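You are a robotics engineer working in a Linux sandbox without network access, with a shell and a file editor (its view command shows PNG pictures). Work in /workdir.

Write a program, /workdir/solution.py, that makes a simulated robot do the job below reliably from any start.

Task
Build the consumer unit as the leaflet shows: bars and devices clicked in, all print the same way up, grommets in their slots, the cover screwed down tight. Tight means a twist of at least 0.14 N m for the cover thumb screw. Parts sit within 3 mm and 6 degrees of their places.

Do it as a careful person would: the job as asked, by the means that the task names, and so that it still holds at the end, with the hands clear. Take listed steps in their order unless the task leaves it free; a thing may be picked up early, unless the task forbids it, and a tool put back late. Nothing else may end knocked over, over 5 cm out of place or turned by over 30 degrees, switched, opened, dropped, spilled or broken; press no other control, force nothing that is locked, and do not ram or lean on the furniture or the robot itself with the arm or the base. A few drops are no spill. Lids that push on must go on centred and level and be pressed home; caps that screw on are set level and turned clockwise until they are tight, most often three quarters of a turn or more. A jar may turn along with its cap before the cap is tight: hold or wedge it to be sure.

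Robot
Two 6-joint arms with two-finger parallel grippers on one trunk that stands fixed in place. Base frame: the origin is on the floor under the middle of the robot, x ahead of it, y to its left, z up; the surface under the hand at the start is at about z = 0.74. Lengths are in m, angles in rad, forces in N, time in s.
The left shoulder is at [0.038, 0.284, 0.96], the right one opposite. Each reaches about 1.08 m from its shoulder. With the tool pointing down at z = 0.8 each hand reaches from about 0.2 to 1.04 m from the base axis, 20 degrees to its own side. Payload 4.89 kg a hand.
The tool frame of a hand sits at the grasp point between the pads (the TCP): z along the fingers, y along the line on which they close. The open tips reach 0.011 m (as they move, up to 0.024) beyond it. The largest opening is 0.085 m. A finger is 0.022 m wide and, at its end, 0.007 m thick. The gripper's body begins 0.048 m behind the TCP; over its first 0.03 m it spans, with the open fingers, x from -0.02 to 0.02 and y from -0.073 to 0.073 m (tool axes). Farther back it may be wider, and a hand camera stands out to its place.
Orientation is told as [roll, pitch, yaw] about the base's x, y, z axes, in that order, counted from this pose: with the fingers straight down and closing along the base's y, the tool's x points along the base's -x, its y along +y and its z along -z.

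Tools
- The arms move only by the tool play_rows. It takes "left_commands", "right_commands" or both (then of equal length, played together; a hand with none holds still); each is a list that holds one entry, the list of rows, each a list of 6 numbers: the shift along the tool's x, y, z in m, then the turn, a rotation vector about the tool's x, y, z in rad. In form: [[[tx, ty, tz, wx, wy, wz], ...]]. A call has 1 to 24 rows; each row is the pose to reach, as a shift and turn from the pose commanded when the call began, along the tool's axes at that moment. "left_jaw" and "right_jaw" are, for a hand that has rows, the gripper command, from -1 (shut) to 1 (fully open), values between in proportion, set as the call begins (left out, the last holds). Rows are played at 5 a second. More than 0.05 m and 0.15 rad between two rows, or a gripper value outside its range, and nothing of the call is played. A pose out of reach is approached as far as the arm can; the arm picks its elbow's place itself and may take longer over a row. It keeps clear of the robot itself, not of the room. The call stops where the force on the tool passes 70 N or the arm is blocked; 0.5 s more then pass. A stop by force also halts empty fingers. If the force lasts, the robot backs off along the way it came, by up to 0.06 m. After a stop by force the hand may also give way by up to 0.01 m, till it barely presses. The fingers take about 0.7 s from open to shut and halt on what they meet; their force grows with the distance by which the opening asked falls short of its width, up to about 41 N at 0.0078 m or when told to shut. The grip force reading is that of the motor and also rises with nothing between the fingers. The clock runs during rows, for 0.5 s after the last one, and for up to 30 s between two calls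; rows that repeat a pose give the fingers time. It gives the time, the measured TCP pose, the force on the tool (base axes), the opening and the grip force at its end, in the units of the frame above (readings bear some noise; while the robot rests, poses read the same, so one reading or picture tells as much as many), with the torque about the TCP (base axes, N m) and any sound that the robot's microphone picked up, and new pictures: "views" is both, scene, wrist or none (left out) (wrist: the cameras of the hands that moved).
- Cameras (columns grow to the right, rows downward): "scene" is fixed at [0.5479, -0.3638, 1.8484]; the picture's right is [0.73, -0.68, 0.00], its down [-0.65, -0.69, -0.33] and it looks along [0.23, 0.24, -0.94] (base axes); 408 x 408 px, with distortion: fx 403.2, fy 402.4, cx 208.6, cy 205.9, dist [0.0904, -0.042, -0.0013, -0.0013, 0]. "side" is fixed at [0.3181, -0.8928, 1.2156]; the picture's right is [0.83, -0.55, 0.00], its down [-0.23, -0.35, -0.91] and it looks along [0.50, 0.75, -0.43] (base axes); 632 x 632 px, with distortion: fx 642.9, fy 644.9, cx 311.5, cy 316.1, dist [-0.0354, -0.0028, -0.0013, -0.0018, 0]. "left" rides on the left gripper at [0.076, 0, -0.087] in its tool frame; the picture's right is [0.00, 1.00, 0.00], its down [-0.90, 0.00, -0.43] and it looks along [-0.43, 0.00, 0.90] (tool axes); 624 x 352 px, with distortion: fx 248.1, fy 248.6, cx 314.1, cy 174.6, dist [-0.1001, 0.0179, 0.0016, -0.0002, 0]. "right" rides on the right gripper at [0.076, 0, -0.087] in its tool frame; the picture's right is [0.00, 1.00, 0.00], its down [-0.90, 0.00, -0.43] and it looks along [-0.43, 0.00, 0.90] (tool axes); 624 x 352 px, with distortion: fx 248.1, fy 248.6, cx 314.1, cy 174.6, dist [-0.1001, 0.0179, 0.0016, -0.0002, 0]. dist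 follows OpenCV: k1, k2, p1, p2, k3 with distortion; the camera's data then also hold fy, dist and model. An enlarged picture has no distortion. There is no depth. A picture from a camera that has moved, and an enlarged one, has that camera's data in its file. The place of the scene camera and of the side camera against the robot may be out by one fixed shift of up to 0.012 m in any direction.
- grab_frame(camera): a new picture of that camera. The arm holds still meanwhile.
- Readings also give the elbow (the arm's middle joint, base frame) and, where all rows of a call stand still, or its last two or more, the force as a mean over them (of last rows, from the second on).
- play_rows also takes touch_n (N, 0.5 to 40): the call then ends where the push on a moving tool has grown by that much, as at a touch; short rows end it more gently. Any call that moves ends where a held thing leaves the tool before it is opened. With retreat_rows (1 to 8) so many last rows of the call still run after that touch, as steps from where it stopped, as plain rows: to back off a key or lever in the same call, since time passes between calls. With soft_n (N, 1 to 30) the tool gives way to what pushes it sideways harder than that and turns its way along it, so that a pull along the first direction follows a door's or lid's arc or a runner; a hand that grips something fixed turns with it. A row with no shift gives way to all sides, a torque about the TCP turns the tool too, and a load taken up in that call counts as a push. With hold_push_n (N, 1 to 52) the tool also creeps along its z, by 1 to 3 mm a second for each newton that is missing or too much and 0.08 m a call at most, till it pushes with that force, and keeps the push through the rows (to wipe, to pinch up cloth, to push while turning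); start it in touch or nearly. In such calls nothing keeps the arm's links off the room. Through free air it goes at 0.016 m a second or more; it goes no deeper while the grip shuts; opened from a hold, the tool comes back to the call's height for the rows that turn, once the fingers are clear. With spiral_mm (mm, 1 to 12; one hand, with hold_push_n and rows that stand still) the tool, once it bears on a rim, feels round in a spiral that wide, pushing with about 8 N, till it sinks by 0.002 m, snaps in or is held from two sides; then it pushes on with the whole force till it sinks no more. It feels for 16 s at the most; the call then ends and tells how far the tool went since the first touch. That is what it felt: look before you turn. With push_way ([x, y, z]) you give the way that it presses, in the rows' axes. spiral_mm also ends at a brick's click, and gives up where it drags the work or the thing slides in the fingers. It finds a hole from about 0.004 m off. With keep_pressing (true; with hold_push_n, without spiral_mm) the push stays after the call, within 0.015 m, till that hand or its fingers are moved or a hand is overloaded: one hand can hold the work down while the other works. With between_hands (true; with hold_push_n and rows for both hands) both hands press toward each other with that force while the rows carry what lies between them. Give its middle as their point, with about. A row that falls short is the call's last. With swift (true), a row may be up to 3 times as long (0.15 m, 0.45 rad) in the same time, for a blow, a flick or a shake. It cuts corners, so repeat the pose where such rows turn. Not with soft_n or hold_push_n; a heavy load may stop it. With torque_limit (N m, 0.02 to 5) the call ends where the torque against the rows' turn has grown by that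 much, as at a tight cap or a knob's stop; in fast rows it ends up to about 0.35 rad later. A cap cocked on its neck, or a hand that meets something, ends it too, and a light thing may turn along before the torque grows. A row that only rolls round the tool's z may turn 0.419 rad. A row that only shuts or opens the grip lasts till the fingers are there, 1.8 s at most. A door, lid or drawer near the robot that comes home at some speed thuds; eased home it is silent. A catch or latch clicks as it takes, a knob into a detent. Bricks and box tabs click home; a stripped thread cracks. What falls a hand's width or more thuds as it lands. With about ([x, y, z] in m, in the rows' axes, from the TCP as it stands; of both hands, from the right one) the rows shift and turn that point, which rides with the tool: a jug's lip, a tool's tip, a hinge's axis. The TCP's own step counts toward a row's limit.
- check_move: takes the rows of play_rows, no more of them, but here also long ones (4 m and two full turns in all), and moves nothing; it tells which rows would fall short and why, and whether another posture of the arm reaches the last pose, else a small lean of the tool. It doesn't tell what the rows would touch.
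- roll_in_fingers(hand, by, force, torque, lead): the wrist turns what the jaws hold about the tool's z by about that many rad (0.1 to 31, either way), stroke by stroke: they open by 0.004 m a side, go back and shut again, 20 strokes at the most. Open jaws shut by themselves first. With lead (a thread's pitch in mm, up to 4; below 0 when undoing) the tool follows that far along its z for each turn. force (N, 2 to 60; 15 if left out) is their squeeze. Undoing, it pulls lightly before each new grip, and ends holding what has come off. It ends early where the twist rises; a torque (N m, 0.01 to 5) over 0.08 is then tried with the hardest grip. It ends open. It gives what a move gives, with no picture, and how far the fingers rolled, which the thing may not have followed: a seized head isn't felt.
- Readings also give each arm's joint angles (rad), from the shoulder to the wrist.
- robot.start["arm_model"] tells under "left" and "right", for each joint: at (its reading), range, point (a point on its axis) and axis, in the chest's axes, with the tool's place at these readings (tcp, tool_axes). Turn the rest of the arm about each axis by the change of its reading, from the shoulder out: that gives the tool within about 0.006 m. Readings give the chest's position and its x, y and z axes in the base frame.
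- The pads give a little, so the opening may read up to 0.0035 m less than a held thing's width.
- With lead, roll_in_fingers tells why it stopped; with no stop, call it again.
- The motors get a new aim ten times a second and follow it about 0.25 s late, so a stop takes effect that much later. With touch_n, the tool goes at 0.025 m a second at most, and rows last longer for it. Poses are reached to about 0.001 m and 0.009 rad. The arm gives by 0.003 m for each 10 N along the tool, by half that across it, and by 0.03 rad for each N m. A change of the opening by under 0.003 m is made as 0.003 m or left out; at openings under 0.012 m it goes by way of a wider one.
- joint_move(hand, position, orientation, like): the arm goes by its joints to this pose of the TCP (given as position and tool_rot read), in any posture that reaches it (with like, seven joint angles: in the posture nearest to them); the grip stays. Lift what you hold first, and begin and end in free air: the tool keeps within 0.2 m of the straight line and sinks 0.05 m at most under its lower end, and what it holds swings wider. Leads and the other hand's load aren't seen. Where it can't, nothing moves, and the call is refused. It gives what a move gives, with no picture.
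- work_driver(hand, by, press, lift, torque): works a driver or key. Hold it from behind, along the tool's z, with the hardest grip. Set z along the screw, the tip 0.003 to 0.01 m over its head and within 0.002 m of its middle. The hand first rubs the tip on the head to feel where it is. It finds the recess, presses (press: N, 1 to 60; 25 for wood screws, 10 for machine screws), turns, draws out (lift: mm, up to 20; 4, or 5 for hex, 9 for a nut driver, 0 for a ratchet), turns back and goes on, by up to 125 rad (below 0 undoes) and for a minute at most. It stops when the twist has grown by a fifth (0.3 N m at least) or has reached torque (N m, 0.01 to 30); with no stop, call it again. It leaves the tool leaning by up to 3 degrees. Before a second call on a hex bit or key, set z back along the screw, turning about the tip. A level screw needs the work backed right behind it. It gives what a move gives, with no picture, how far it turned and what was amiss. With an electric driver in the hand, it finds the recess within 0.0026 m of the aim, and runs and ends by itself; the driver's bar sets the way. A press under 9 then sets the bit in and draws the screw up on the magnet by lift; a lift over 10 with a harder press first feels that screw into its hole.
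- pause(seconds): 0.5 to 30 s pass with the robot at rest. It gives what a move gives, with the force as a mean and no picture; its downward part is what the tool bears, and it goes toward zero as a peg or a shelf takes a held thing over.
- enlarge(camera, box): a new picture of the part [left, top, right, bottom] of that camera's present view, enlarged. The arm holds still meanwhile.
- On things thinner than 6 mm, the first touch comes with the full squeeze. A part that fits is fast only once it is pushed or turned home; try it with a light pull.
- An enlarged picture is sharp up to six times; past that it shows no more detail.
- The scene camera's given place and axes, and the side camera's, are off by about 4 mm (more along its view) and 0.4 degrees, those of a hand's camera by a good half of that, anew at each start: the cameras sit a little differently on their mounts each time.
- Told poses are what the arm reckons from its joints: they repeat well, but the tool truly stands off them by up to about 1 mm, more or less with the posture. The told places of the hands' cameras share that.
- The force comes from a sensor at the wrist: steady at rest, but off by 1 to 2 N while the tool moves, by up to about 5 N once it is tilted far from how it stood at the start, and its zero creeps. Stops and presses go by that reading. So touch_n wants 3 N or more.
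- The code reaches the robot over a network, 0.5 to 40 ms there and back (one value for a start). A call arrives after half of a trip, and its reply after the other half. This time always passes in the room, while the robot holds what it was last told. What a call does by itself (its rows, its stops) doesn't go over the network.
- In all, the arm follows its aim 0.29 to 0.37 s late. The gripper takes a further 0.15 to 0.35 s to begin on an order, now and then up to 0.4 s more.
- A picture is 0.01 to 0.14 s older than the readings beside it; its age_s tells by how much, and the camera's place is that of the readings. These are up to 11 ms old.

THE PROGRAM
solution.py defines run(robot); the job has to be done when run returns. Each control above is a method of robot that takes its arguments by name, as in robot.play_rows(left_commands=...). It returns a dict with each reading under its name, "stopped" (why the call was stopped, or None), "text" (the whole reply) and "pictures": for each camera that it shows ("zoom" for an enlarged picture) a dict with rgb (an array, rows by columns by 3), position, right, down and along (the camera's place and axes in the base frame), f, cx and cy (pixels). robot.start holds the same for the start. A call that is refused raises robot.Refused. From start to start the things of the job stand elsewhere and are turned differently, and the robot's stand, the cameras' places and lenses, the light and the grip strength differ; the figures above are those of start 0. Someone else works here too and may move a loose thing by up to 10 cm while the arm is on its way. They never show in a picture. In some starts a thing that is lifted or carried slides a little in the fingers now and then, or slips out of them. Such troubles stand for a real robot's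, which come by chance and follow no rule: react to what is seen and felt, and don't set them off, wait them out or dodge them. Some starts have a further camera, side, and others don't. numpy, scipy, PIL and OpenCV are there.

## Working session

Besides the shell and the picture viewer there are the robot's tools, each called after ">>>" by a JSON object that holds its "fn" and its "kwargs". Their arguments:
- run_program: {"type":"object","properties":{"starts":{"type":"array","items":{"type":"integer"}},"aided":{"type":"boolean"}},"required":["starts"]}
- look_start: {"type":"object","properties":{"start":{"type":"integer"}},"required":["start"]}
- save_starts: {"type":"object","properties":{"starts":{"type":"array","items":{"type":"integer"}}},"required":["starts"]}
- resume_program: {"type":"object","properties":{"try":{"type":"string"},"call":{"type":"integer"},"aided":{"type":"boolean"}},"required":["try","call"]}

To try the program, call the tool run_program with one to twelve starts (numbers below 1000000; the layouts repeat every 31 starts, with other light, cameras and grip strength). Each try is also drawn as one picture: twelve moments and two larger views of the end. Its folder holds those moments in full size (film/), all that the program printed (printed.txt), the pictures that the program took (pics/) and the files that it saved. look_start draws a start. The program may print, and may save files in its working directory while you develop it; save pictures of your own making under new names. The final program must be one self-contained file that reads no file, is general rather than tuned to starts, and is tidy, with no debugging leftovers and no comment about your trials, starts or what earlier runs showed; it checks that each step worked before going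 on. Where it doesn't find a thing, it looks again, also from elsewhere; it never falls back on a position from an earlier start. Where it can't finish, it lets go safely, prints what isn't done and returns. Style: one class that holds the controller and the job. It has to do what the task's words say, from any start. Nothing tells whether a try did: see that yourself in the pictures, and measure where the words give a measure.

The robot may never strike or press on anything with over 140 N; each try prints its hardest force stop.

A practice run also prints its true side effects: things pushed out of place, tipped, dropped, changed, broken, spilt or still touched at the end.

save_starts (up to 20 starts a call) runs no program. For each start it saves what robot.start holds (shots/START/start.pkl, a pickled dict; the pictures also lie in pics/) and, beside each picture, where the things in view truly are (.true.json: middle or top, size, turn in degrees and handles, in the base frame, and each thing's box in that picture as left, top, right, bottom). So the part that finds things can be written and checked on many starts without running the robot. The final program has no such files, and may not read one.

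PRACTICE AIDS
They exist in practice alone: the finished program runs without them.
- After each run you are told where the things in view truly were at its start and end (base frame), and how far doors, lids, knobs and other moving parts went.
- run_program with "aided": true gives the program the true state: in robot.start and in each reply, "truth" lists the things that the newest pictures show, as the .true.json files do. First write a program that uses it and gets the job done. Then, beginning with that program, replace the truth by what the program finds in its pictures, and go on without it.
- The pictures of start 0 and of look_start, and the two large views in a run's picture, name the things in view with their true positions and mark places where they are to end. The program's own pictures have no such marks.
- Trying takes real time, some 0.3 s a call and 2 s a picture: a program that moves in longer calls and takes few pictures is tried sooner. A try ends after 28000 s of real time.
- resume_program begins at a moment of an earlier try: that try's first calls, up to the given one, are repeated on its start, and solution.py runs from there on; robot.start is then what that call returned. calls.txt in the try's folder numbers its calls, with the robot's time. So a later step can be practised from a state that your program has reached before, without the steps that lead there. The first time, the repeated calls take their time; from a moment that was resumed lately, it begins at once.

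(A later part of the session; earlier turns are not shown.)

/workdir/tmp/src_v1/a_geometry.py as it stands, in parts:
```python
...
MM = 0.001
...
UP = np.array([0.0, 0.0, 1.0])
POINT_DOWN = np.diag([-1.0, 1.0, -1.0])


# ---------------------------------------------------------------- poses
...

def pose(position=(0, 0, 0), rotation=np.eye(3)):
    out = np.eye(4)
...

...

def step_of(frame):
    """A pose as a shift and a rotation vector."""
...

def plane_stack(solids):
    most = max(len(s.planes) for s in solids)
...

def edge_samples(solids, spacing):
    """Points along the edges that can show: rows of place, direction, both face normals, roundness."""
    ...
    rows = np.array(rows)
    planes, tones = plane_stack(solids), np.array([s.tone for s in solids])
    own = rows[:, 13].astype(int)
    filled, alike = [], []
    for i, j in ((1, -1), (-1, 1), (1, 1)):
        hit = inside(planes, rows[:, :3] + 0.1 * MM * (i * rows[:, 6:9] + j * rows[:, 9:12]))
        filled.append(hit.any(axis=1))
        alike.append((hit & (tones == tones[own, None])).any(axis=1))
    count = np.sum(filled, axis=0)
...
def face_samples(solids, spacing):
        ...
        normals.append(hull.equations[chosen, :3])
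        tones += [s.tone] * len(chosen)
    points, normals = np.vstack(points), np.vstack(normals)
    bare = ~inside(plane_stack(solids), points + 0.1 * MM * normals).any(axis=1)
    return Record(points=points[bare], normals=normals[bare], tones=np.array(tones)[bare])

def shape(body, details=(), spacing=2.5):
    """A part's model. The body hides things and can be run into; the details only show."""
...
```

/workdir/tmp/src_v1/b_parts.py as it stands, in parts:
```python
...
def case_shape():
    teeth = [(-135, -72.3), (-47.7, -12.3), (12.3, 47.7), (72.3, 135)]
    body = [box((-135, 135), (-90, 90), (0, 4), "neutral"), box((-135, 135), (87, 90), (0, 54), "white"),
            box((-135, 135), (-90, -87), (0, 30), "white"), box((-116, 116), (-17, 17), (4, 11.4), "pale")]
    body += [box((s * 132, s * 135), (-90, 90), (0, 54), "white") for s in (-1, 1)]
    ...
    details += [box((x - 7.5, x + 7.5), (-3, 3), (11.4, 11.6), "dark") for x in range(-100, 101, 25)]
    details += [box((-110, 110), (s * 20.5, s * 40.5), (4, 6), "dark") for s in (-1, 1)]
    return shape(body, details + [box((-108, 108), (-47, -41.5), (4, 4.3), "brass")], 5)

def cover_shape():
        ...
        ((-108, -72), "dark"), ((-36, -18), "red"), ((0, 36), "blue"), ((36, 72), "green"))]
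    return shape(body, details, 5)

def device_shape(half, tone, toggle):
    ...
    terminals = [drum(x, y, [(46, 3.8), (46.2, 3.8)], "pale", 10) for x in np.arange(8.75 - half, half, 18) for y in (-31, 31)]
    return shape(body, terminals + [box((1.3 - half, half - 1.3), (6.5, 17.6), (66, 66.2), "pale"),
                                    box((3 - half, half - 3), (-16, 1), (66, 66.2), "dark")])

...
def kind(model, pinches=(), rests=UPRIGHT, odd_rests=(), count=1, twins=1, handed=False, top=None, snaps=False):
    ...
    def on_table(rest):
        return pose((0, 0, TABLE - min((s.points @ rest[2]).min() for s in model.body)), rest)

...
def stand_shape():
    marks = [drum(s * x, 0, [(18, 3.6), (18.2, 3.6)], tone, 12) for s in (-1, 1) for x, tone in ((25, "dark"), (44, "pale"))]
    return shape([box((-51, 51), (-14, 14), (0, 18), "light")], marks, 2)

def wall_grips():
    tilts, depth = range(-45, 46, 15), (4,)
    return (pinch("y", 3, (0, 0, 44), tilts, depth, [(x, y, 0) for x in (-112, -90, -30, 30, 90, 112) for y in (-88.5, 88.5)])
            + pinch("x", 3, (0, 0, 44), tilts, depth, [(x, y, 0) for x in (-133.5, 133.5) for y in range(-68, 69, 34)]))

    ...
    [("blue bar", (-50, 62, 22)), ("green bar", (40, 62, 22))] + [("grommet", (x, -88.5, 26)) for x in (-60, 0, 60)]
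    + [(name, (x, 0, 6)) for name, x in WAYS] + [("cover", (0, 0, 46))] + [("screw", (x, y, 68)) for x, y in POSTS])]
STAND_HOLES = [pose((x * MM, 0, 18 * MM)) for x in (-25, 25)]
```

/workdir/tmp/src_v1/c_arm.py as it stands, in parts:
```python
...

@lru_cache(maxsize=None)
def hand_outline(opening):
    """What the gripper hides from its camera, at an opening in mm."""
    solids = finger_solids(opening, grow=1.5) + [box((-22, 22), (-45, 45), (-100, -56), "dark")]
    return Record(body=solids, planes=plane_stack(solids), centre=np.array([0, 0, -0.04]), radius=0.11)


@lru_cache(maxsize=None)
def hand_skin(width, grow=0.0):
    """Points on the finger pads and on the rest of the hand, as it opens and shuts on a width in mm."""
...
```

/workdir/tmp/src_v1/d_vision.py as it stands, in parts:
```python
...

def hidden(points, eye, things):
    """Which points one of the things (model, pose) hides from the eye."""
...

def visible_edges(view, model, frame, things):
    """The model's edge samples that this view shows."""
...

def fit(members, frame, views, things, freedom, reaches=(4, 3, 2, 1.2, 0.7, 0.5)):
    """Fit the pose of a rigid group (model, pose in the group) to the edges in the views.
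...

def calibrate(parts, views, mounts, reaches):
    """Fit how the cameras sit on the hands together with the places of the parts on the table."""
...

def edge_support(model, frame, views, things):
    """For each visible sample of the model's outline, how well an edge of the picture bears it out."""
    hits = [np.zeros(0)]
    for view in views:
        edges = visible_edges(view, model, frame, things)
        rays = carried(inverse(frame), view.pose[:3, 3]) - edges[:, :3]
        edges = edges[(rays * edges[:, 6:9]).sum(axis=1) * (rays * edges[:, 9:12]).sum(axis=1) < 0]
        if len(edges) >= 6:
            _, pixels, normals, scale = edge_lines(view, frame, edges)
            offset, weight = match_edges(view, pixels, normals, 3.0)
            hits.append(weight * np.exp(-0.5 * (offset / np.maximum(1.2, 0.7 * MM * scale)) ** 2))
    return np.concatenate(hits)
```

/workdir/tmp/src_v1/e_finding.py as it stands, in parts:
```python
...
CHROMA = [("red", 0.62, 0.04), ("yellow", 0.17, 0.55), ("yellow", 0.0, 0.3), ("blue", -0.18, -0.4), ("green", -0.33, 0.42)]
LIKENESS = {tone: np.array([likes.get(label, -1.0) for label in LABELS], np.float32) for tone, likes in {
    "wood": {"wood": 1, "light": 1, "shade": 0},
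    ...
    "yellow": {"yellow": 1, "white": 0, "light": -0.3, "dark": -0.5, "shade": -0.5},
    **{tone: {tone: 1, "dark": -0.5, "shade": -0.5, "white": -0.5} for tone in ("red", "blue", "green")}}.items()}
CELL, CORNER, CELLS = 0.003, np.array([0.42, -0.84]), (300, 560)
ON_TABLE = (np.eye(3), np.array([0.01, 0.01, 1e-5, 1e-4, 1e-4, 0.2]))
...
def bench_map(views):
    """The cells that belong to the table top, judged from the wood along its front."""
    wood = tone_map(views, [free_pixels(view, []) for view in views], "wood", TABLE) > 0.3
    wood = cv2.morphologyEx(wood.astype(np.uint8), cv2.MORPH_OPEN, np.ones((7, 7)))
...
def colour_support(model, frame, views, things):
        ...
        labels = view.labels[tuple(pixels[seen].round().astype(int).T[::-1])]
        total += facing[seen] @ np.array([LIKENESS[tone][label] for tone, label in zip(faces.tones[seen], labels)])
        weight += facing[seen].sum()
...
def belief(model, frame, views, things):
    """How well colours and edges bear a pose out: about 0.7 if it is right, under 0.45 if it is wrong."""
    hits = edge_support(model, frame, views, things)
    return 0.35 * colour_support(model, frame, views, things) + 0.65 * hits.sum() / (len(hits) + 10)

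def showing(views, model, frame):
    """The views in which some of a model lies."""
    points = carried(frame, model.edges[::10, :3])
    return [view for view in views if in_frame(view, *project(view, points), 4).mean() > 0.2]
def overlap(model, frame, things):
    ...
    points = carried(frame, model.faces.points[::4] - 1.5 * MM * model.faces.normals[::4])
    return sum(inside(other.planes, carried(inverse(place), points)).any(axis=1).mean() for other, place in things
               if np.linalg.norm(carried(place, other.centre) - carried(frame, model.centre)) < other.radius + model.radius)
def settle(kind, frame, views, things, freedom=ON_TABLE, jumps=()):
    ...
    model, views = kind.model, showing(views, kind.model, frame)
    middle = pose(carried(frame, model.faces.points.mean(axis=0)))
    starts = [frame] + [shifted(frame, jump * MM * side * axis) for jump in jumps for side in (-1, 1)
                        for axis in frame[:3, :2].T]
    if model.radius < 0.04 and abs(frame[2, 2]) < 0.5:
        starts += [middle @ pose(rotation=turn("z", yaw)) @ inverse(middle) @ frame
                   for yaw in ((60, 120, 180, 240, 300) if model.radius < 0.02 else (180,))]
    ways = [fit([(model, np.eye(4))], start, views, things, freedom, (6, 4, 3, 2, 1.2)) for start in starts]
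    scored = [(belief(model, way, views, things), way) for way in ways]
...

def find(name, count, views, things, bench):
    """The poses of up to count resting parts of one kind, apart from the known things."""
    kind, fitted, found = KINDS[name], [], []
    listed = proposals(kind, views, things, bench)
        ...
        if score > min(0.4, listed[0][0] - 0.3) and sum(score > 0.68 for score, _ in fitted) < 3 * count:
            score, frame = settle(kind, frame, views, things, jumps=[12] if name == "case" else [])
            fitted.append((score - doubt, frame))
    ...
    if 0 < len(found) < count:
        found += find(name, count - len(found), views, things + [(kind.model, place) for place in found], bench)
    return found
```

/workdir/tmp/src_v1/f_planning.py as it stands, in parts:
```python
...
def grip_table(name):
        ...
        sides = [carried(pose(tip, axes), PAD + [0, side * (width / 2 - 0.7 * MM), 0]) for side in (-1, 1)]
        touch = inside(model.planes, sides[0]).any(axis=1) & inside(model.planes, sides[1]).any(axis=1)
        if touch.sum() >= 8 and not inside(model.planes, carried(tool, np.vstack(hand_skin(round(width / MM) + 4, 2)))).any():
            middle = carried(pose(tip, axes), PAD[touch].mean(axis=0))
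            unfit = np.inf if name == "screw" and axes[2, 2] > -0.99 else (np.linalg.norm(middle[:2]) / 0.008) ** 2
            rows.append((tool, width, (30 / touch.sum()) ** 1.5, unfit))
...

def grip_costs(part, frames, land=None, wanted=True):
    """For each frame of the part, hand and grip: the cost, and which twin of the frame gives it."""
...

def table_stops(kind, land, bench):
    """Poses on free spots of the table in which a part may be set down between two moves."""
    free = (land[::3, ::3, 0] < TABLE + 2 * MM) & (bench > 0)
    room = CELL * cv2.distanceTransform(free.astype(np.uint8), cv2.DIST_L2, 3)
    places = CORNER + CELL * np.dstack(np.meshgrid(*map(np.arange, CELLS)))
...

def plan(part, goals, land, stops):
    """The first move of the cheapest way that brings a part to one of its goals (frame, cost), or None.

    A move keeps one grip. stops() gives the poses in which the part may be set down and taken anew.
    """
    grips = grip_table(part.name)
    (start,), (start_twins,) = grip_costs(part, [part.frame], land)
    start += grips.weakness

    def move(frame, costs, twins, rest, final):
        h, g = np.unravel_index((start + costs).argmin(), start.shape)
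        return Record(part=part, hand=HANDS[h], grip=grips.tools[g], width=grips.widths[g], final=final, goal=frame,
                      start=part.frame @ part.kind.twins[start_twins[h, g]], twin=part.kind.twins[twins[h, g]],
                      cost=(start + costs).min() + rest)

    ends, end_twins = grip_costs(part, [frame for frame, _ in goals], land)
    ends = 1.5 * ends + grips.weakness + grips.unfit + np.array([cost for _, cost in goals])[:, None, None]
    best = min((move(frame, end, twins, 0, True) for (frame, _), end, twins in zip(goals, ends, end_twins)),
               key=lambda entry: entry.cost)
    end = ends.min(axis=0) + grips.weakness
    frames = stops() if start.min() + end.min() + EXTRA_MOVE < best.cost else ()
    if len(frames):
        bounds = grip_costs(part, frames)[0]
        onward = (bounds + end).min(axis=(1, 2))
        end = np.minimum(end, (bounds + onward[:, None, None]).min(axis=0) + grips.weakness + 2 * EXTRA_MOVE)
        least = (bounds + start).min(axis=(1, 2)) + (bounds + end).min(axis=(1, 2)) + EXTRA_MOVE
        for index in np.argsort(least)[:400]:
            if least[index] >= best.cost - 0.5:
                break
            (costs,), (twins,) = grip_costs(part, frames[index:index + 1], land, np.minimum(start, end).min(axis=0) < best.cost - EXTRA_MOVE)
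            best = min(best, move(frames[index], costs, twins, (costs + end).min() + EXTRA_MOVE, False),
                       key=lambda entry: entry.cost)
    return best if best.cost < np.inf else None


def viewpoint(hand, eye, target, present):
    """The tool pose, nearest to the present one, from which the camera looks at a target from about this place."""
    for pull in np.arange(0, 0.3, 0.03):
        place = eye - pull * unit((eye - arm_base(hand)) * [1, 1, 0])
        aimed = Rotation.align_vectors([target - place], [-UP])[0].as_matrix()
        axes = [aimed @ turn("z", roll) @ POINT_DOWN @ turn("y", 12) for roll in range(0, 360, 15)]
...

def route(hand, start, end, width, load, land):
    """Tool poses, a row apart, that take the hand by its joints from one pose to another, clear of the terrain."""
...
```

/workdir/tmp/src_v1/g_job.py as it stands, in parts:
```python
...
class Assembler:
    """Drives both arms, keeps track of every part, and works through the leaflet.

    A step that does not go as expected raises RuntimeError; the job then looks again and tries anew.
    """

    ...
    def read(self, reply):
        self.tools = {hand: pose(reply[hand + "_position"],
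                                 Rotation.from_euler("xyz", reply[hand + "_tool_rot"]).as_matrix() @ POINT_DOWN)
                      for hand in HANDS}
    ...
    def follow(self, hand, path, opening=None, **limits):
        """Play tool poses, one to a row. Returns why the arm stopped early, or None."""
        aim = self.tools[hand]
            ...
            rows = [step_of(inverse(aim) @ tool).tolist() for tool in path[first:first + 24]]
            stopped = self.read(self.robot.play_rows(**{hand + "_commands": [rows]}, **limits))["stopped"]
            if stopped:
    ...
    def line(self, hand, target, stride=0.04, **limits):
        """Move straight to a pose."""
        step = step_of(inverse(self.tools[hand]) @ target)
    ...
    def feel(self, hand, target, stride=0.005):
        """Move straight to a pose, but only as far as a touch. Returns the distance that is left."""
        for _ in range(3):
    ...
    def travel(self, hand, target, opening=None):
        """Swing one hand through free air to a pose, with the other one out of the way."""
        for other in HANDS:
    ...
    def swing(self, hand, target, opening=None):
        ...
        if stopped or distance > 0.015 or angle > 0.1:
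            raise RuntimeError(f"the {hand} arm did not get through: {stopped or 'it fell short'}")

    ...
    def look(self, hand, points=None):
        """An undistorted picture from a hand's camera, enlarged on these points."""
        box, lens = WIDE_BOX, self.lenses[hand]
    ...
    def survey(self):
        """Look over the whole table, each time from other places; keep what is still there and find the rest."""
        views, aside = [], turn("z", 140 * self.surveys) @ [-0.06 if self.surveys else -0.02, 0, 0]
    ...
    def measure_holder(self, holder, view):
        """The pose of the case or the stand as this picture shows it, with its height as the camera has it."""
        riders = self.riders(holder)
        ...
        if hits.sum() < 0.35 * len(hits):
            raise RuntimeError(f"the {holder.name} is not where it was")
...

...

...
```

View /workdir/tmp/v.png

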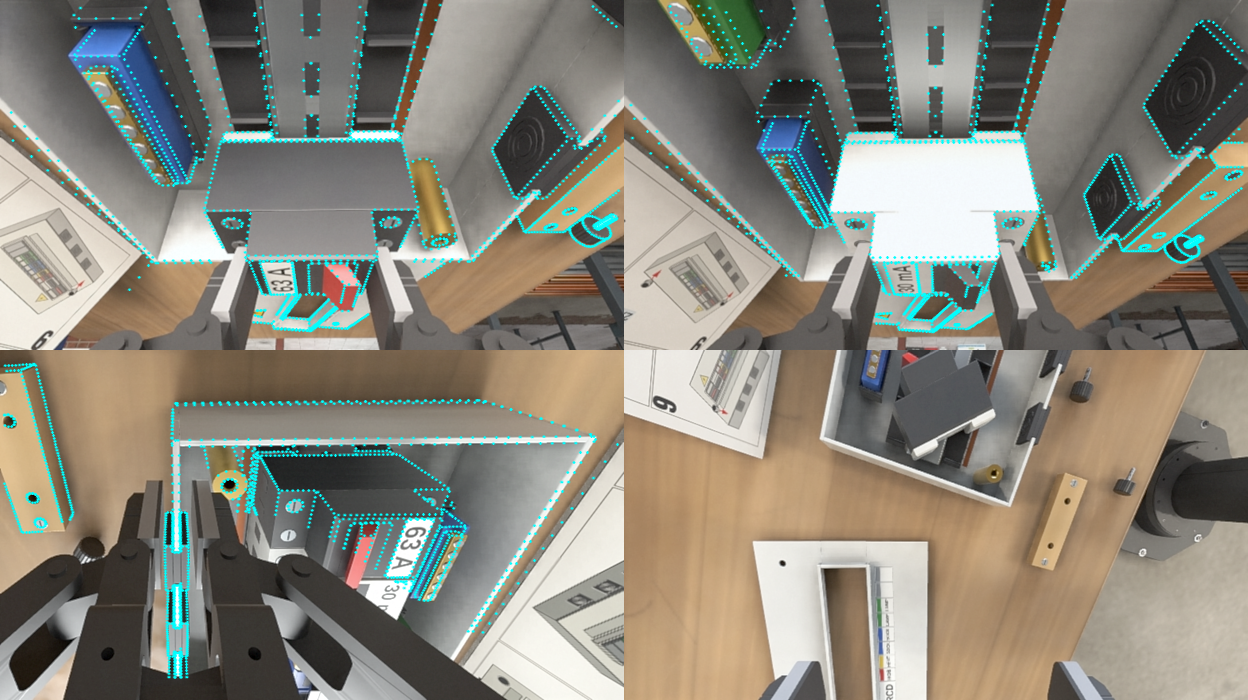

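```bash
cd /workdir && python3 - <<'E'
def edit(p,*pairs):
    s=open(p).read()
    for a,b in pairs:
        if isinstance(a,tuple):
            i=s.index(a[0]); j=s.index(a[1],i) if a[1] else len(s); s=s[:i]+b+s[j:]
        else:
            assert s.count(a)>=1,(p,a); s=s.replace(a,b)
    open(p,'w').write(s)
import inspect
open('dev/ed.py','w').write('''def edit(p,*pairs):
    s=open(p).read()
    for a,b in pairs:
        if isinstance(a,tuple):
            i=s.index(a[0]); j=s.index(a[1],i) if a[1] else len(s); s=s[:i]+b+s[j:]
        else:
            assert s.count(a)>=1,(p,a); s=s.replace(a,b)
    open(p,'w').write(s)
''')
edit('src/a_geometry.py',
(('def plane_stack','def edge_samples'),'''def bulk(solids):
    """Convex solids taken as one thing that takes up room and hides what lies behind it."""
    most = max(len(s.planes) for s in solids)
    bounds = np.array([[s.points.min(axis=0) for s in solids], [s.points.max(axis=0) for s in solids]])
    low, high = bounds[0].min(axis=0), bounds[1].max(axis=0)
    return Record(solids=solids, bounds=bounds, tones=np.array([TONES.index(s.tone) for s in solids]),
                  planes=np.array([s.planes[np.minimum(np.arange(most), len(s.planes) - 1)] for s in solids]),
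                  corners=np.array(list(product(*zip(low, high)))), centre=(low + high) / 2,
                  radius=np.linalg.norm(high - low) / 2)


def inside(model, points):
    """For each point and solid of a model, whether the point lies in it."""
    within = ((points[:, None] > model.bounds[0]) & (points[:, None] < model.bounds[1])).all(axis=2)
    point, index = np.nonzero(within)
    planes = model.planes[index]
    within[point, index] = (np.einsum("mpk,mk->mp", planes[..., :3], points[point]) + planes[..., 3] < 0).all(axis=1)
    return within


def cast(origins, rays, things):
    """How far each ray runs till it meets one of the things (model, pose), and the tone that it meets."""
    distances, tones = np.full(len(rays), np.inf), np.zeros(len(rays), int)
    origins = np.broadcast_to(origins, rays.shape)
    for model, frame in things:
        offset = carried(frame, model.centre) - origins
        along = np.maximum((offset * rays).sum(axis=1, keepdims=True), 0)
        near = np.flatnonzero(np.linalg.norm(offset - along * rays, axis=1) < model.radius)
        if not len(near):
            continue
        start, way = carried(inverse(frame), origins[near]), rays[near] @ frame[:3, :3] + 1e-9
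        enter, leave = 0, np.inf
        for axis in range(3):
            low, high = (model.bounds[:, None, :, axis] - start[:, axis, None]) / way[:, axis, None]
            enter, leave = np.maximum(enter, np.minimum(low, high)), np.minimum(leave, np.maximum(low, high))
        ray, index = np.nonzero(leave > enter)
        planes = model.planes[index]
        slope = np.einsum("mpk,mk->mp", planes[..., :3], way[ray]) + 1e-12
        cut = -(np.einsum("mpk,mk->mp", planes[..., :3], start[ray]) + planes[..., 3] + 0.08 * MM) / slope
        enter = np.where(slope < 0, cut, 0).max(axis=1).clip(0)
        enter[np.where(slope > 0, cut, np.inf).min(axis=1) <= enter] = np.inf
        np.minimum.at(distances, near[ray], enter)
        first = (enter == distances[near[ray]]) & (enter < np.inf)
        tones[near[ray[first]]] = model.tones[index[first]]
    return distances, tones


def hidden(points, eye, things):
    """Which points one of the things hides from the eye."""
    return cast(points, unit(eye - points), things)[0] < np.inf


'''),
('    planes, tones = plane_stack(solids), np.array([s.tone for s in solids])\n    own = rows[:, 13].astype(int)\n    filled, alike = [], []\n',
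 '    model, own, filled, alike = bulk(solids), rows[:, 13].astype(int), [], []\n'),
('hit = inside(planes,','hit = inside(model,'),('(tones == tones[own, None])','(model.tones == model.tones[own, None])'),
('tones += [s.tone] * len(chosen)','tones += [TONES.index(s.tone)] * len(chosen)'),
('inside(plane_stack(solids),','inside(bulk(solids),'),
(('def shape(',None),'''def shape(solids, spacing=2.5):
    """The model of a part: its bulk, with samples of its edges and faces."""
    return Record(**vars(bulk(solids)), edges=edge_samples(solids, spacing * MM),
                  faces=face_samples(solids, 1.4 * spacing * MM))
'''),
('POINT_DOWN = np.diag([-1.0, 1.0, -1.0])\n','''POINT_DOWN = np.diag([-1.0, 1.0, -1.0])
TONES = ("wood", "light", "white", "grey", "dark", "knurled", "neutral", "pale", "brass", "yellow", "red", "blue", "green")
'''))
edit('src/b_parts.py',
('"neutral"), box((-135, 135), (87, 90), (0, 54), "white"),\n            box((-135, 135), (-90, -87), (0, 30), "white"), box((-116, 116), (-17, 17), (4, 11.4), "pale")]',
 '"neutral"), box((-135, 135), (87, 90), (0, 54), "white"),\n            box((-135, 135), (-90, -87), (0, 30), "white"), box((-116, 116), (-17.3, 17.3), (10.4, 11.4), "pale")]'),
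('(s * 20.5, s * 40.5)','(s * 20, s * 40)'),
('shape(body, details + [box((-108','shape(body + details + [box((-108'),('shape(body, details, 5)','shape(body + details, 5)'),
('''shape(body, terminals + [box((1.3 - half, half - 1.3), (6.5, 17.6), (66, 66.2), "pale"),
                                    box(''','''shape(body + terminals + [box((1.3 - half, half - 1.3), (6.5, 17.6), (66, 66.2), "pale"),
                                     box('''),
('"light")], marks, 2)','"light")] + marks, 2)'),('model.body','model.solids'),
('(x, y, 68)','(x, y, 56.5)'),
('for x in (-112, -90, -30, 30, 90, 112) for y','for x in (-90, -30, 30, 90) for y'),
('for y in range(-68, 69, 34)','for y in (-34, 0, 34)'),
('STAND_HOLES =','''STAND_HOLES ='''))
open('src/b_parts.py','a').write('''

@lru_cache(maxsize=None)
def unit_kind(seated):
    """The case as one thing with the parts that sit in it, given as indices into SEATS."""
    members = [("case", np.eye(4))] + [SEATS[index] for index in sorted(seated)]
    return kind(shape([solid(carried(seat, s.points) / MM, s.tone, s.smooth)
                       for name, seat in members for s in KINDS[name].model.solids], 5), handed=True)
''')
edit('src/c_arm.py',(('    solids = finger_solids(opening, grow=1.5)','\n\n@lru_cache(maxsize=None)\ndef hand_skin'),
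 '    return bulk(finger_solids(opening, grow=1.5) + [box((-22, 22), (-45, 45), (-100, -56), "dark")])\n'))
edit('src/d_vision.py',(('def hidden','def visible_edges'),''),
(('def fit(','def calibrate'),'''def fit(model, frame, views, things, freedom, reaches=(4, 3, 2, 1.2, 0.7, 0.5)):
    """Fit a model's pose to the edges in the views.

    freedom is (axes, spreads): how far the model may shift along and turn about these axes.
    """
    axes, spreads = freedom
    pivot = pose(carried(frame, model.centre), axes)
    held, step = inverse(pivot) @ frame, np.zeros(6)
    for reach in reaches:
        seen = [(view, visible_edges(view, model, frame, things)) for view in views]
        for _ in range(2):
            rows, values = [np.diag(1 / spreads)], [-step / spreads]
            for view, edges in seen:
                if len(edges) >= 6:
                    points, slopes, offsets = edge_equations(view, frame, edges, reach * MM)
                    rows.append(twist_columns(pose(carried(frame, model.centre), axes), points, slopes) / 3)
                    values.append(offsets / 3)
            step += np.linalg.lstsq(np.vstack(rows), np.concatenate(values), rcond=None)[0]
            frame = pivot @ pose_of(step) @ held
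    return frame


'''),
(('def edge_support',None),'''def edge_support(model, frame, views, things):
    """How well edges in the views bear a model's outline out, from 0 to 1, and on how many samples that rests.

    The worst of the model's three directions counts half, so that a part that slid along its length is noticed.
    """
    hits, counts = np.zeros(3), np.zeros(3)
    for view in views:
        edges = visible_edges(view, model, frame, things)
        rays = carried(inverse(frame), view.pose[:3, 3]) - edges[:, :3]
        edges = edges[(rays * edges[:, 6:9]).sum(axis=1) * (rays * edges[:, 9:12]).sum(axis=1) < 0]
        if len(edges) >= 6:
            _, pixels, normals, scale = edge_lines(view, frame, edges)
            offset, weight = match_edges(view, pixels, normals, 3.0)
            axes = np.abs(edges[:, 3:6]).argmax(axis=1)
            hits += np.bincount(axes, weight * np.exp(-0.5 * (offset / np.maximum(1.2, 0.7 * MM * scale)) ** 2), 3)
            counts += np.bincount(axes, minlength=3)
    overall, few = hits.sum() / (counts.sum() + 10), 0.1 * counts.sum() + 5
    return (overall + ((hits + few * overall) / (counts + few)).min()) / 2, counts.sum()
'''))
edit('src/e_finding.py',
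('LIKENESS = {tone: np.array([likes.get(label, -1.0) for label in LABELS], np.float32) for tone, likes in {','LIKES = {'),
('for tone in ("red", "blue", "green")}}.items()}','for tone in ("red", "blue", "green")}}\nLIKENESS = np.array([[LIKES[tone].get(label, -1) for label in LABELS] for tone in TONES], np.float32)'),
('model.body','model.solids'),('[], "wood", TABLE)' if 0 else 'for view in views], "wood", TABLE)','for view in views], TONES.index("wood"), TABLE)'),
('np.array([LIKENESS[tone][label] for tone, label in zip(faces.tones[seen], labels)])','LIKENESS[faces.tones[seen], labels]'),
(('    hits = edge_support(model, frame, views, things)','\n\ndef showing'),'    return 0.35 * colour_support(model, frame, views, things) + 0.65 * edge_support(model, frame, views, things)[0]\n'),
('inside(other.planes,','inside(other,'),('fit([(model, np.eye(4))], start','fit(model, start'),
('def find(name, count, views, things, bench):','def find(kind, count, views, things, bench):'),
('    kind, fitted, found = KINDS[name], [], []','    fitted, found = [], []'),
('jumps=[12] if name == "case" else []','jumps=[12] * (kind.model.radius > 0.1 and kind.handed)'),('find(name, count -','find(kind, count -'))
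edit('src/f_planning.py',('model.body','model.solids'),('inside(model.planes,','inside(model,'))
E
cd dev; cat > t_belief.py <<'E'
from show import *
import time,re
rng=np.random.default_rng(0); rows={}
def merged(st):
    ps=parts_of(st); seated=frozenset(i for n,F,i in st['parts'] if i is not None); ps=[p for p in ps if p.seat is None]
    for p in ps:
        if p.name=='case': p.kind=unit_kind(seated)
    return ps
for run in('012_start0','012_start3'):
    files,looks=run_views(run)
    for l in open(f'/workdir/runs/{run}/log.txt'):
        m=re.search(r'(holder|confirm) #(\d+) (\D*)',l)
        if not m or 'False' in l: continue
        n=int(m[2]); v=get_view(files,looks,n); ps=merged(looks[n])
        name='case' if m[1]=='holder' else m[3].replace('True','').strip()
        p=min([p for p in ps if p.name==name],key=lambda p:np.linalg.norm(project(v,p.frame[None,:3,3])[0][0]-np.array(v.rgb.shape[1::-1])/2)); th=outlines([q for q in ps if q is not p]); M=p.kind.model
        out=[]; t=time.time()
        for d in ([0,0],[15,0],[-40,0],[0,15]):
            F0=shifted(p.frame,(p.frame[:3,:2] if abs(p.frame[2,2])>.9 else np.eye(3)[:,:2])@d*MM)
            F=fit(M,F0,[v],th,NEAR if 0 else (np.eye(3),np.array([6e-3,6e-3,1.5e-3,.004,.004,.05])) if m[1]=='holder' else ON_TABLE)
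            out.append(edge_support(M,F,[v],th) if m[1]=='holder' else (belief(M,F,[v],th),0))
        rows.setdefault(m[1]+name.split()[-1],[]).append([o[0] for o in out]+[out[0][1],(time.time()-t)/4])
for k,r in rows.items():
    r=np.array(r); print(k,len(r),'true',np.percentile(r[:,0],[0,10,50]).round(2),'off',np.percentile(r[:,1:4],[50,90,100]).round(2),'t',r[:,5].mean().round(2))
r=np.array(rows['holdercase']); print(r[r[:,0]<0.55].round(2))
E
python3 t_belief.py
```

```text
confirmbar 22 true [0.57 0.65 0.8 ] off [0.09 0.34 0.46] t 0.02
holdercase 116 true [0.68 0.75 0.81] off [0.34 0.55 0.74] t 0.08
confirmgrommet 12 true [0.79 0.8  0.81] off [-0.09  0.48  0.59] t 0.02
confirmisolator 6 true [0.7  0.72 0.75] off [0.21 0.3  0.44] t 0.03
confirmRCD 4 true [0.73 0.74 0.8 ] off [0.2  0.26 0.31] t 0.05
confirmbreaker 24 true [0.69 0.78 0.83] off [-0.03  0.2   0.27] t 0.03
confirmblank 8 true [0.76 0.79 0.85] off [0.26 0.44 0.81] t 0.02
confirmcase 6 true [0.62 0.65 0.7 ] off [0.31 0.45 0.5 ] t 0.22
confirmcover 5 true [0.8  0.81 0.84] off [0.5  0.65 0.67] t 0.04
confirmscrew 8 true [0.62 0.62 0.65] off [-0.15  0.07  0.23] t 0.02
[]
```

```bash
cd /workdir && cat > src/f_search.py <<'E'
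# ---------------------------------------------------------------- finding a fallen part in any pose

SQUARE_TURNS = Rotation.create_group("O").as_matrix()
BEARINGS = unit(np.array([point for point in product(range(-3, 4), repeat=3) if np.abs(point).max() == 3]))
EDGE_WAYS = 8


@lru_cache(maxsize=None)
def aspects(name):
    """How a part shows from each bearing: points and directions on its outline, points and tones on its faces."""
    model, rows = KINDS[name].model, []

    def drawn(weights):
        return np.searchsorted(weights.cumsum(), (np.arange(36) + 0.5) / 36 * weights.sum())

    for eye in model.centre + (0.2 + model.radius) * BEARINGS:
        edges, faces, itself = model.edges, model.faces, [(model, np.eye(4))]
        rays = unit(eye - edges[:, :3])
        outline = (rays * edges[:, 6:9]).sum(axis=1) * (rays * edges[:, 9:12]).sum(axis=1) < 0
        edges = edges[drawn(outline * ~hidden(edges[:, :3], eye, itself) * np.linalg.norm(np.cross(rays, edges[:, 3:6]), axis=1))]
        seen = drawn((unit(eye - faces.points) * faces.normals).sum(axis=1).clip(0) * ~hidden(faces.points, eye, itself))
        rows.append((np.vstack([edges[:, :3], faces.points[seen]]).T - model.centre[:, None], edges[:, 3:6].T, faces.tones[seen]))
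    points, directions, tones = map(np.array, zip(*rows))
    return points.astype(np.float32), directions.astype(np.float32), tones


def clues(view, things):
    """What a view shows that the known things do not explain, at half its size: colours, and edges by direction."""
    image, labels = view.image[::2, ::2], view.labels[::2, ::2]
    pixels = 2 * np.dstack(np.meshgrid(*map(np.arange, labels.shape[::-1]))).reshape(-1, 2)
    rays = unit(np.c_[pixels - view.centre, np.full(len(pixels), view.focal)])
    distances, tones = cast(view.pose[:3, 3], rays @ view.pose[:3, :3].T, things + view.blinds)
    distances = np.minimum(distances, (view.pose[2, 3] - TABLE) / (-rays @ view.pose[2, :3]).clip(0.01))
    depth, tones = (distances * rays[:, 2]).reshape(labels.shape).astype(np.float32), tones.reshape(labels.shape)
    known = (cv2.morphologyEx(tones.astype(np.uint8), cv2.MORPH_GRADIENT, np.ones((3, 3))) > 0) \
        | (np.abs(cv2.Laplacian(depth, -1)) > 0.7 * MM)
    free = 1 - cv2.dilate(known.astype(np.float32), np.ones((3, 3)))
    across, down = (cv2.Sobel(image, -1, *order) / 4 for order in ((1, 0), (0, 1)))
    slopes = np.array([np.linalg.norm(down * np.cos(angle) - across * np.sin(angle), axis=2)
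                       for angle in np.arange(EDGE_WAYS) * np.pi / EDGE_WAYS])
    edges = free * np.tanh((slopes - 2 * np.roll(slopes, EDGE_WAYS // 2, axis=0)).clip(0) / (12 + 0.2 * image.mean(axis=2)))
    depth[[0, -1]] = depth[:, [0, -1]] = 0
    return Record(view=view, depth=depth, edges=edges.astype(np.float32),
                  colours=(LIKENESS[:, labels] - LIKENESS[tones, labels]) / 2)


def clue_scores(name, turns, places, clue, blur):
    """How well each of many poses (turn, place of the middle) of a part explains the clues of one view."""
    points, directions, tones = aspects(name)
    view, (height, width), count = clue.view, clue.depth.shape, tones.shape[1]
    kernel = np.ones((2 * blur + 1,) * 2)
    edges = np.array([cv2.GaussianBlur(cv2.dilate(each, kernel), (0, 0), 0.5 + 0.7 * blur) for each in clue.edges])
    edges -= 0.7 * np.array([cv2.blur(each, (41, 41)) for each in edges])
    turns = (view.pose[:3, :3].T @ turns).astype(np.float32)
    places = carried(inverse(view.pose), places).astype(np.float32)
    bearing = (-(places[:, None] @ turns)[:, 0] @ BEARINGS.T.astype(np.float32)).argmax(axis=1)
    x, y, z = (turns @ points[bearing] + places[..., None]).swapaxes(0, 1)
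    x, y = x / z, y / z
    cells = ((y * view.focal + view.centre[1] + 1) / 2).astype(int).clip(0, height - 1) * width \
        + ((x * view.focal + view.centre[0] + 1) / 2).astype(int).clip(0, width - 1)
    shows = z < clue.depth.take(cells) + 3 * MM
    dx, dy, dz = (turns @ directions[bearing]).swapaxes(0, 1)
    ways = np.rint(np.arctan2(dy - y[:, :count] * dz, dx - x[:, :count] * dz) * EDGE_WAYS / np.pi).astype(int) % EDGE_WAYS
    return (shows * np.hstack([edges.take(ways * clue.depth.size + cells[:, :count]),
                               0.6 * clue.colours.take(tones[bearing] * clue.depth.size + cells[:, count:])])).mean(axis=1)


def search(name, around, width, views, things):
    """Look for a part in any pose about a place. Returns the best belief and its pose.

    Many guesses are dropped onto the known things; the best of them are varied and sifted, round after round.
    """
    kind, rng, land = KINDS[name], np.random.default_rng(), terrain(things)[..., 0]
    model, evidence = kind.model, [clues(view, things) for view in views]
    skin = rng.choice(model.edges[:, :3], 40) - model.centre

    def wobble(count, angle):
        return Rotation.from_rotvec(rng.normal(size=(count, 3)) * rng.uniform(0, angle, (count, 1))).as_matrix()

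    def dropped(spots):
        count = len(spots)
        turns = wobble(count, 0.5) @ turn("z", rng.uniform(0, 360, (count, 1))) @ rng.choice(SQUARE_TURNS, count)
        points = skin @ turns.transpose(0, 2, 1) + spots[:, None] * [1, 1, 0]
        heights = np.sort(under(land, MM, points) - points[..., 2], axis=1)[np.arange(count), -1 - rng.integers(0, 5, count)]
        return turns, np.c_[spots[:, :2], heights]

    turns, places = dropped(around + width * rng.normal(size=(40000, 3)))
    for keep, blur in ((4000, 5), (4000, 4), (3000, 3), (2000, 3), (1000, 2), (500, 2), (200, 1), (100, 1), (40, 1), (12, 0)):
        order = np.argsort(-sum(clue_scores(name, turns, places, clue, blur) for clue in evidence))
        niches = np.rint(np.hstack([places[order] / (8 * MM), 2 * turns[order, :, 2], 2 * turns[order, :, 1] * (len(kind.twins) < 3)]))
        best = order[np.sort(np.unique(niches, axis=0, return_index=True)[1])[:keep]]
        turns, places = turns[best], places[best]
        if blur:
            parents = (keep * rng.random(6000 + 5 * keep) ** 2).astype(int) % len(best)
            flips = np.where(rng.random((len(parents), 1, 1)) < 0.15, rng.choice(SQUARE_TURNS, len(parents)), np.eye(3))
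            fresh = dropped(places[parents[:3 * keep]] + 8 * MM * rng.normal(size=(3 * keep, 3)))
            turns = np.vstack([turns, fresh[0], wobble(len(parents), 3 * MM * blur / max(model.radius, 0.03)) @ turns[parents] @ flips])
            places = np.vstack([places, fresh[1], places[parents] + blur * MM * rng.normal(size=(len(parents), 3))])
    fitted = [settle(kind, pose(place - axes @ model.centre, axes), views, things, ANY_WAY) for axes, place in zip(turns, places)]
    return max(((score - 2 * overlap(model, frame, things), frame) for score, frame in fitted), key=lambda entry: entry[0])
E
git mv 2>/dev/null; mv src/g_job.py src/h_job.py; mv src/f_planning.py src/g_planning.py; sed -i 's/\[a-f\]_/[a-g]_/' dev/vis.py
python3 - <<'E'
import sys; sys.path.insert(0,'dev')
from ed import edit
edit('src/e_finding.py',
(('    ways = [fit(model, start','\n\ndef find'),'''    ways = [fit(model, start, views, things, freedom, (6, 4, 3, 2, 1.2)) for start in starts]
    ways += [way @ HALF_TURN for way in ways if kind.handed]
    return max(((belief(model, way, views, things) - 0.02 * (way is not ways[0]), way) for way in ways), key=lambda entry: entry[0])
'''),
('''    if model.radius < 0.04 and abs(frame[2, 2]) < 0.5:''','''    if model.radius < 0.04 and abs(frame[2, 2]) < 0.5 and freedom is ON_TABLE:'''))
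edit('src/g_planning.py',
(('def grip_costs','def table_stops'),'''def grip_costs(part, frames, land=None, wanted=True, slant=0.25):
    """For each frame of the part, hand and grip: the cost, and which twin of the frame gives it.

    The line on which the fingers close may rise by the slant at most.
    """
    grips, turned = grip_table(part.name), np.array(frames)[:, None] @ part.kind.twins
    upward = np.einsum("ftk,gkj->ftgj", turned[..., 2, :3], grips.tools[:, :3, 1:3])
    f, t, g = np.nonzero((np.abs(upward[..., 0]) < slant) & (upward[..., 1] < -0.2) & wanted)
    costs = np.full((len(HANDS),) + upward.shape[:3], np.inf)
    for index, hand in enumerate(HANDS):
        costs[index, f, t, g] = posture_costs(hand, turned[f, t] @ grips.tools[g], grips.widths[g], land, part.shunned)
    return costs.min(axis=2).swapaxes(0, 1), costs.argmin(axis=2).swapaxes(0, 1)


'''),
('& (bench > 0)\n','& (cv2.erode(bench, np.ones((21, 21))) > 0)\n'),
(('def plan(','def viewpoint'),'''def plan(part, goals, land, stops):
    """The first move of the cheapest way that brings a part to one of its goals (frame, cost), or None.

    A move keeps one grip. stops() gives the poses in which the part may be set down and taken anew;
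    without goals, the part is just to be moved to one of these.
    """
    grips, askew = grip_table(part.name), np.abs(part.frame[2, :3]).max() < 0.99
    (start,), (start_twins,) = grip_costs(part, [part.frame], land, slant=0.85 if askew else 0.25)
    start += grips.weakness
    best, end = Record(cost=np.inf), np.zeros_like(start)

    def better(frame, costs, twins, rest, final):
        h, g = np.unravel_index((start + costs).argmin(), start.shape)
        move = Record(part=part, hand=HANDS[h], grip=grips.tools[g], width=grips.widths[g], final=final, goal=frame,
                      start=part.frame @ part.kind.twins[start_twins[h, g]], twin=part.kind.twins[twins[h, g]],
                      cost=(start + costs).min() + rest)
        return move if move.cost < best.cost else best

    if goals:
        ends, end_twins = grip_costs(part, [frame for frame, _ in goals], land)
        ends = 1.5 * ends + grips.weakness + grips.unfit + np.array([cost for _, cost in goals])[:, None, None]
        for (frame, _), costs, twins in zip(goals, ends, end_twins):
            best = better(frame, costs, twins, 0, True)
        end = ends.min(axis=0) + grips.weakness
    frames = stops() if start.min() + end.min() + EXTRA_MOVE < best.cost else ()
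    if len(frames):
        bounds = grip_costs(part, frames)[0]
        onward = (bounds + end).min(axis=(1, 2))
        end = np.minimum(end, (bounds + onward[:, None, None]).min(axis=0) + grips.weakness + 2 * EXTRA_MOVE)
        least = (bounds + start).min(axis=(1, 2)) + (bounds + end).min(axis=(1, 2)) + EXTRA_MOVE
        for index in np.argsort(least)[:400]:
            if least[index] >= best.cost - 0.5:
                break
            wanted = np.minimum(start, end).min(axis=0) < best.cost - EXTRA_MOVE
            (costs,), (twins,) = grip_costs(part, frames[index:index + 1], land, wanted)
            best = better(frames[index], costs, twins, (costs + end).min() + EXTRA_MOVE, False)
    return best if best.cost < np.inf else None


'''),
(('def route(',None),'''def route(hand, start, end, width, load, land, bench):
    """Tool poses, a row apart, that take the hand from one pose to another, clear of the terrain.

    A load (points in the tool's frame) is kept low and, where it can be, over the bare table.
    """
    first, last = arm_joints(hand, start)[0], arm_joints(hand, end)[0]
    shares, land, ways = np.linspace(0, 1, 80), land + 8 * MM, []
    bow, swung = np.sin(np.pi * shares).clip(0) ** 0.7, first + np.outer(shares, last - first)
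    if len(load) > 1:
        crowded = cv2.blur((land[::3, ::3, 0] > TABLE + 0.012).astype(np.float32), (25, 25))
        risk = crowded + 4 * (1 - cv2.blur(bench.astype(np.float32), (31, 31)))
        for bulge in product((-0.16, -0.08, 0, 0.08), (-0.08, 0, 0.08), (0, 0.025, 0.05, 0.09)):
            tools = arm_chain(hand, swung)[0]
            tools[:, :3, 3] = start[:3, 3] + np.outer(shares, (end - start)[:3, 3]) + np.outer(bow, bulge)
            joints, reached = arm_joints(hand, tools)
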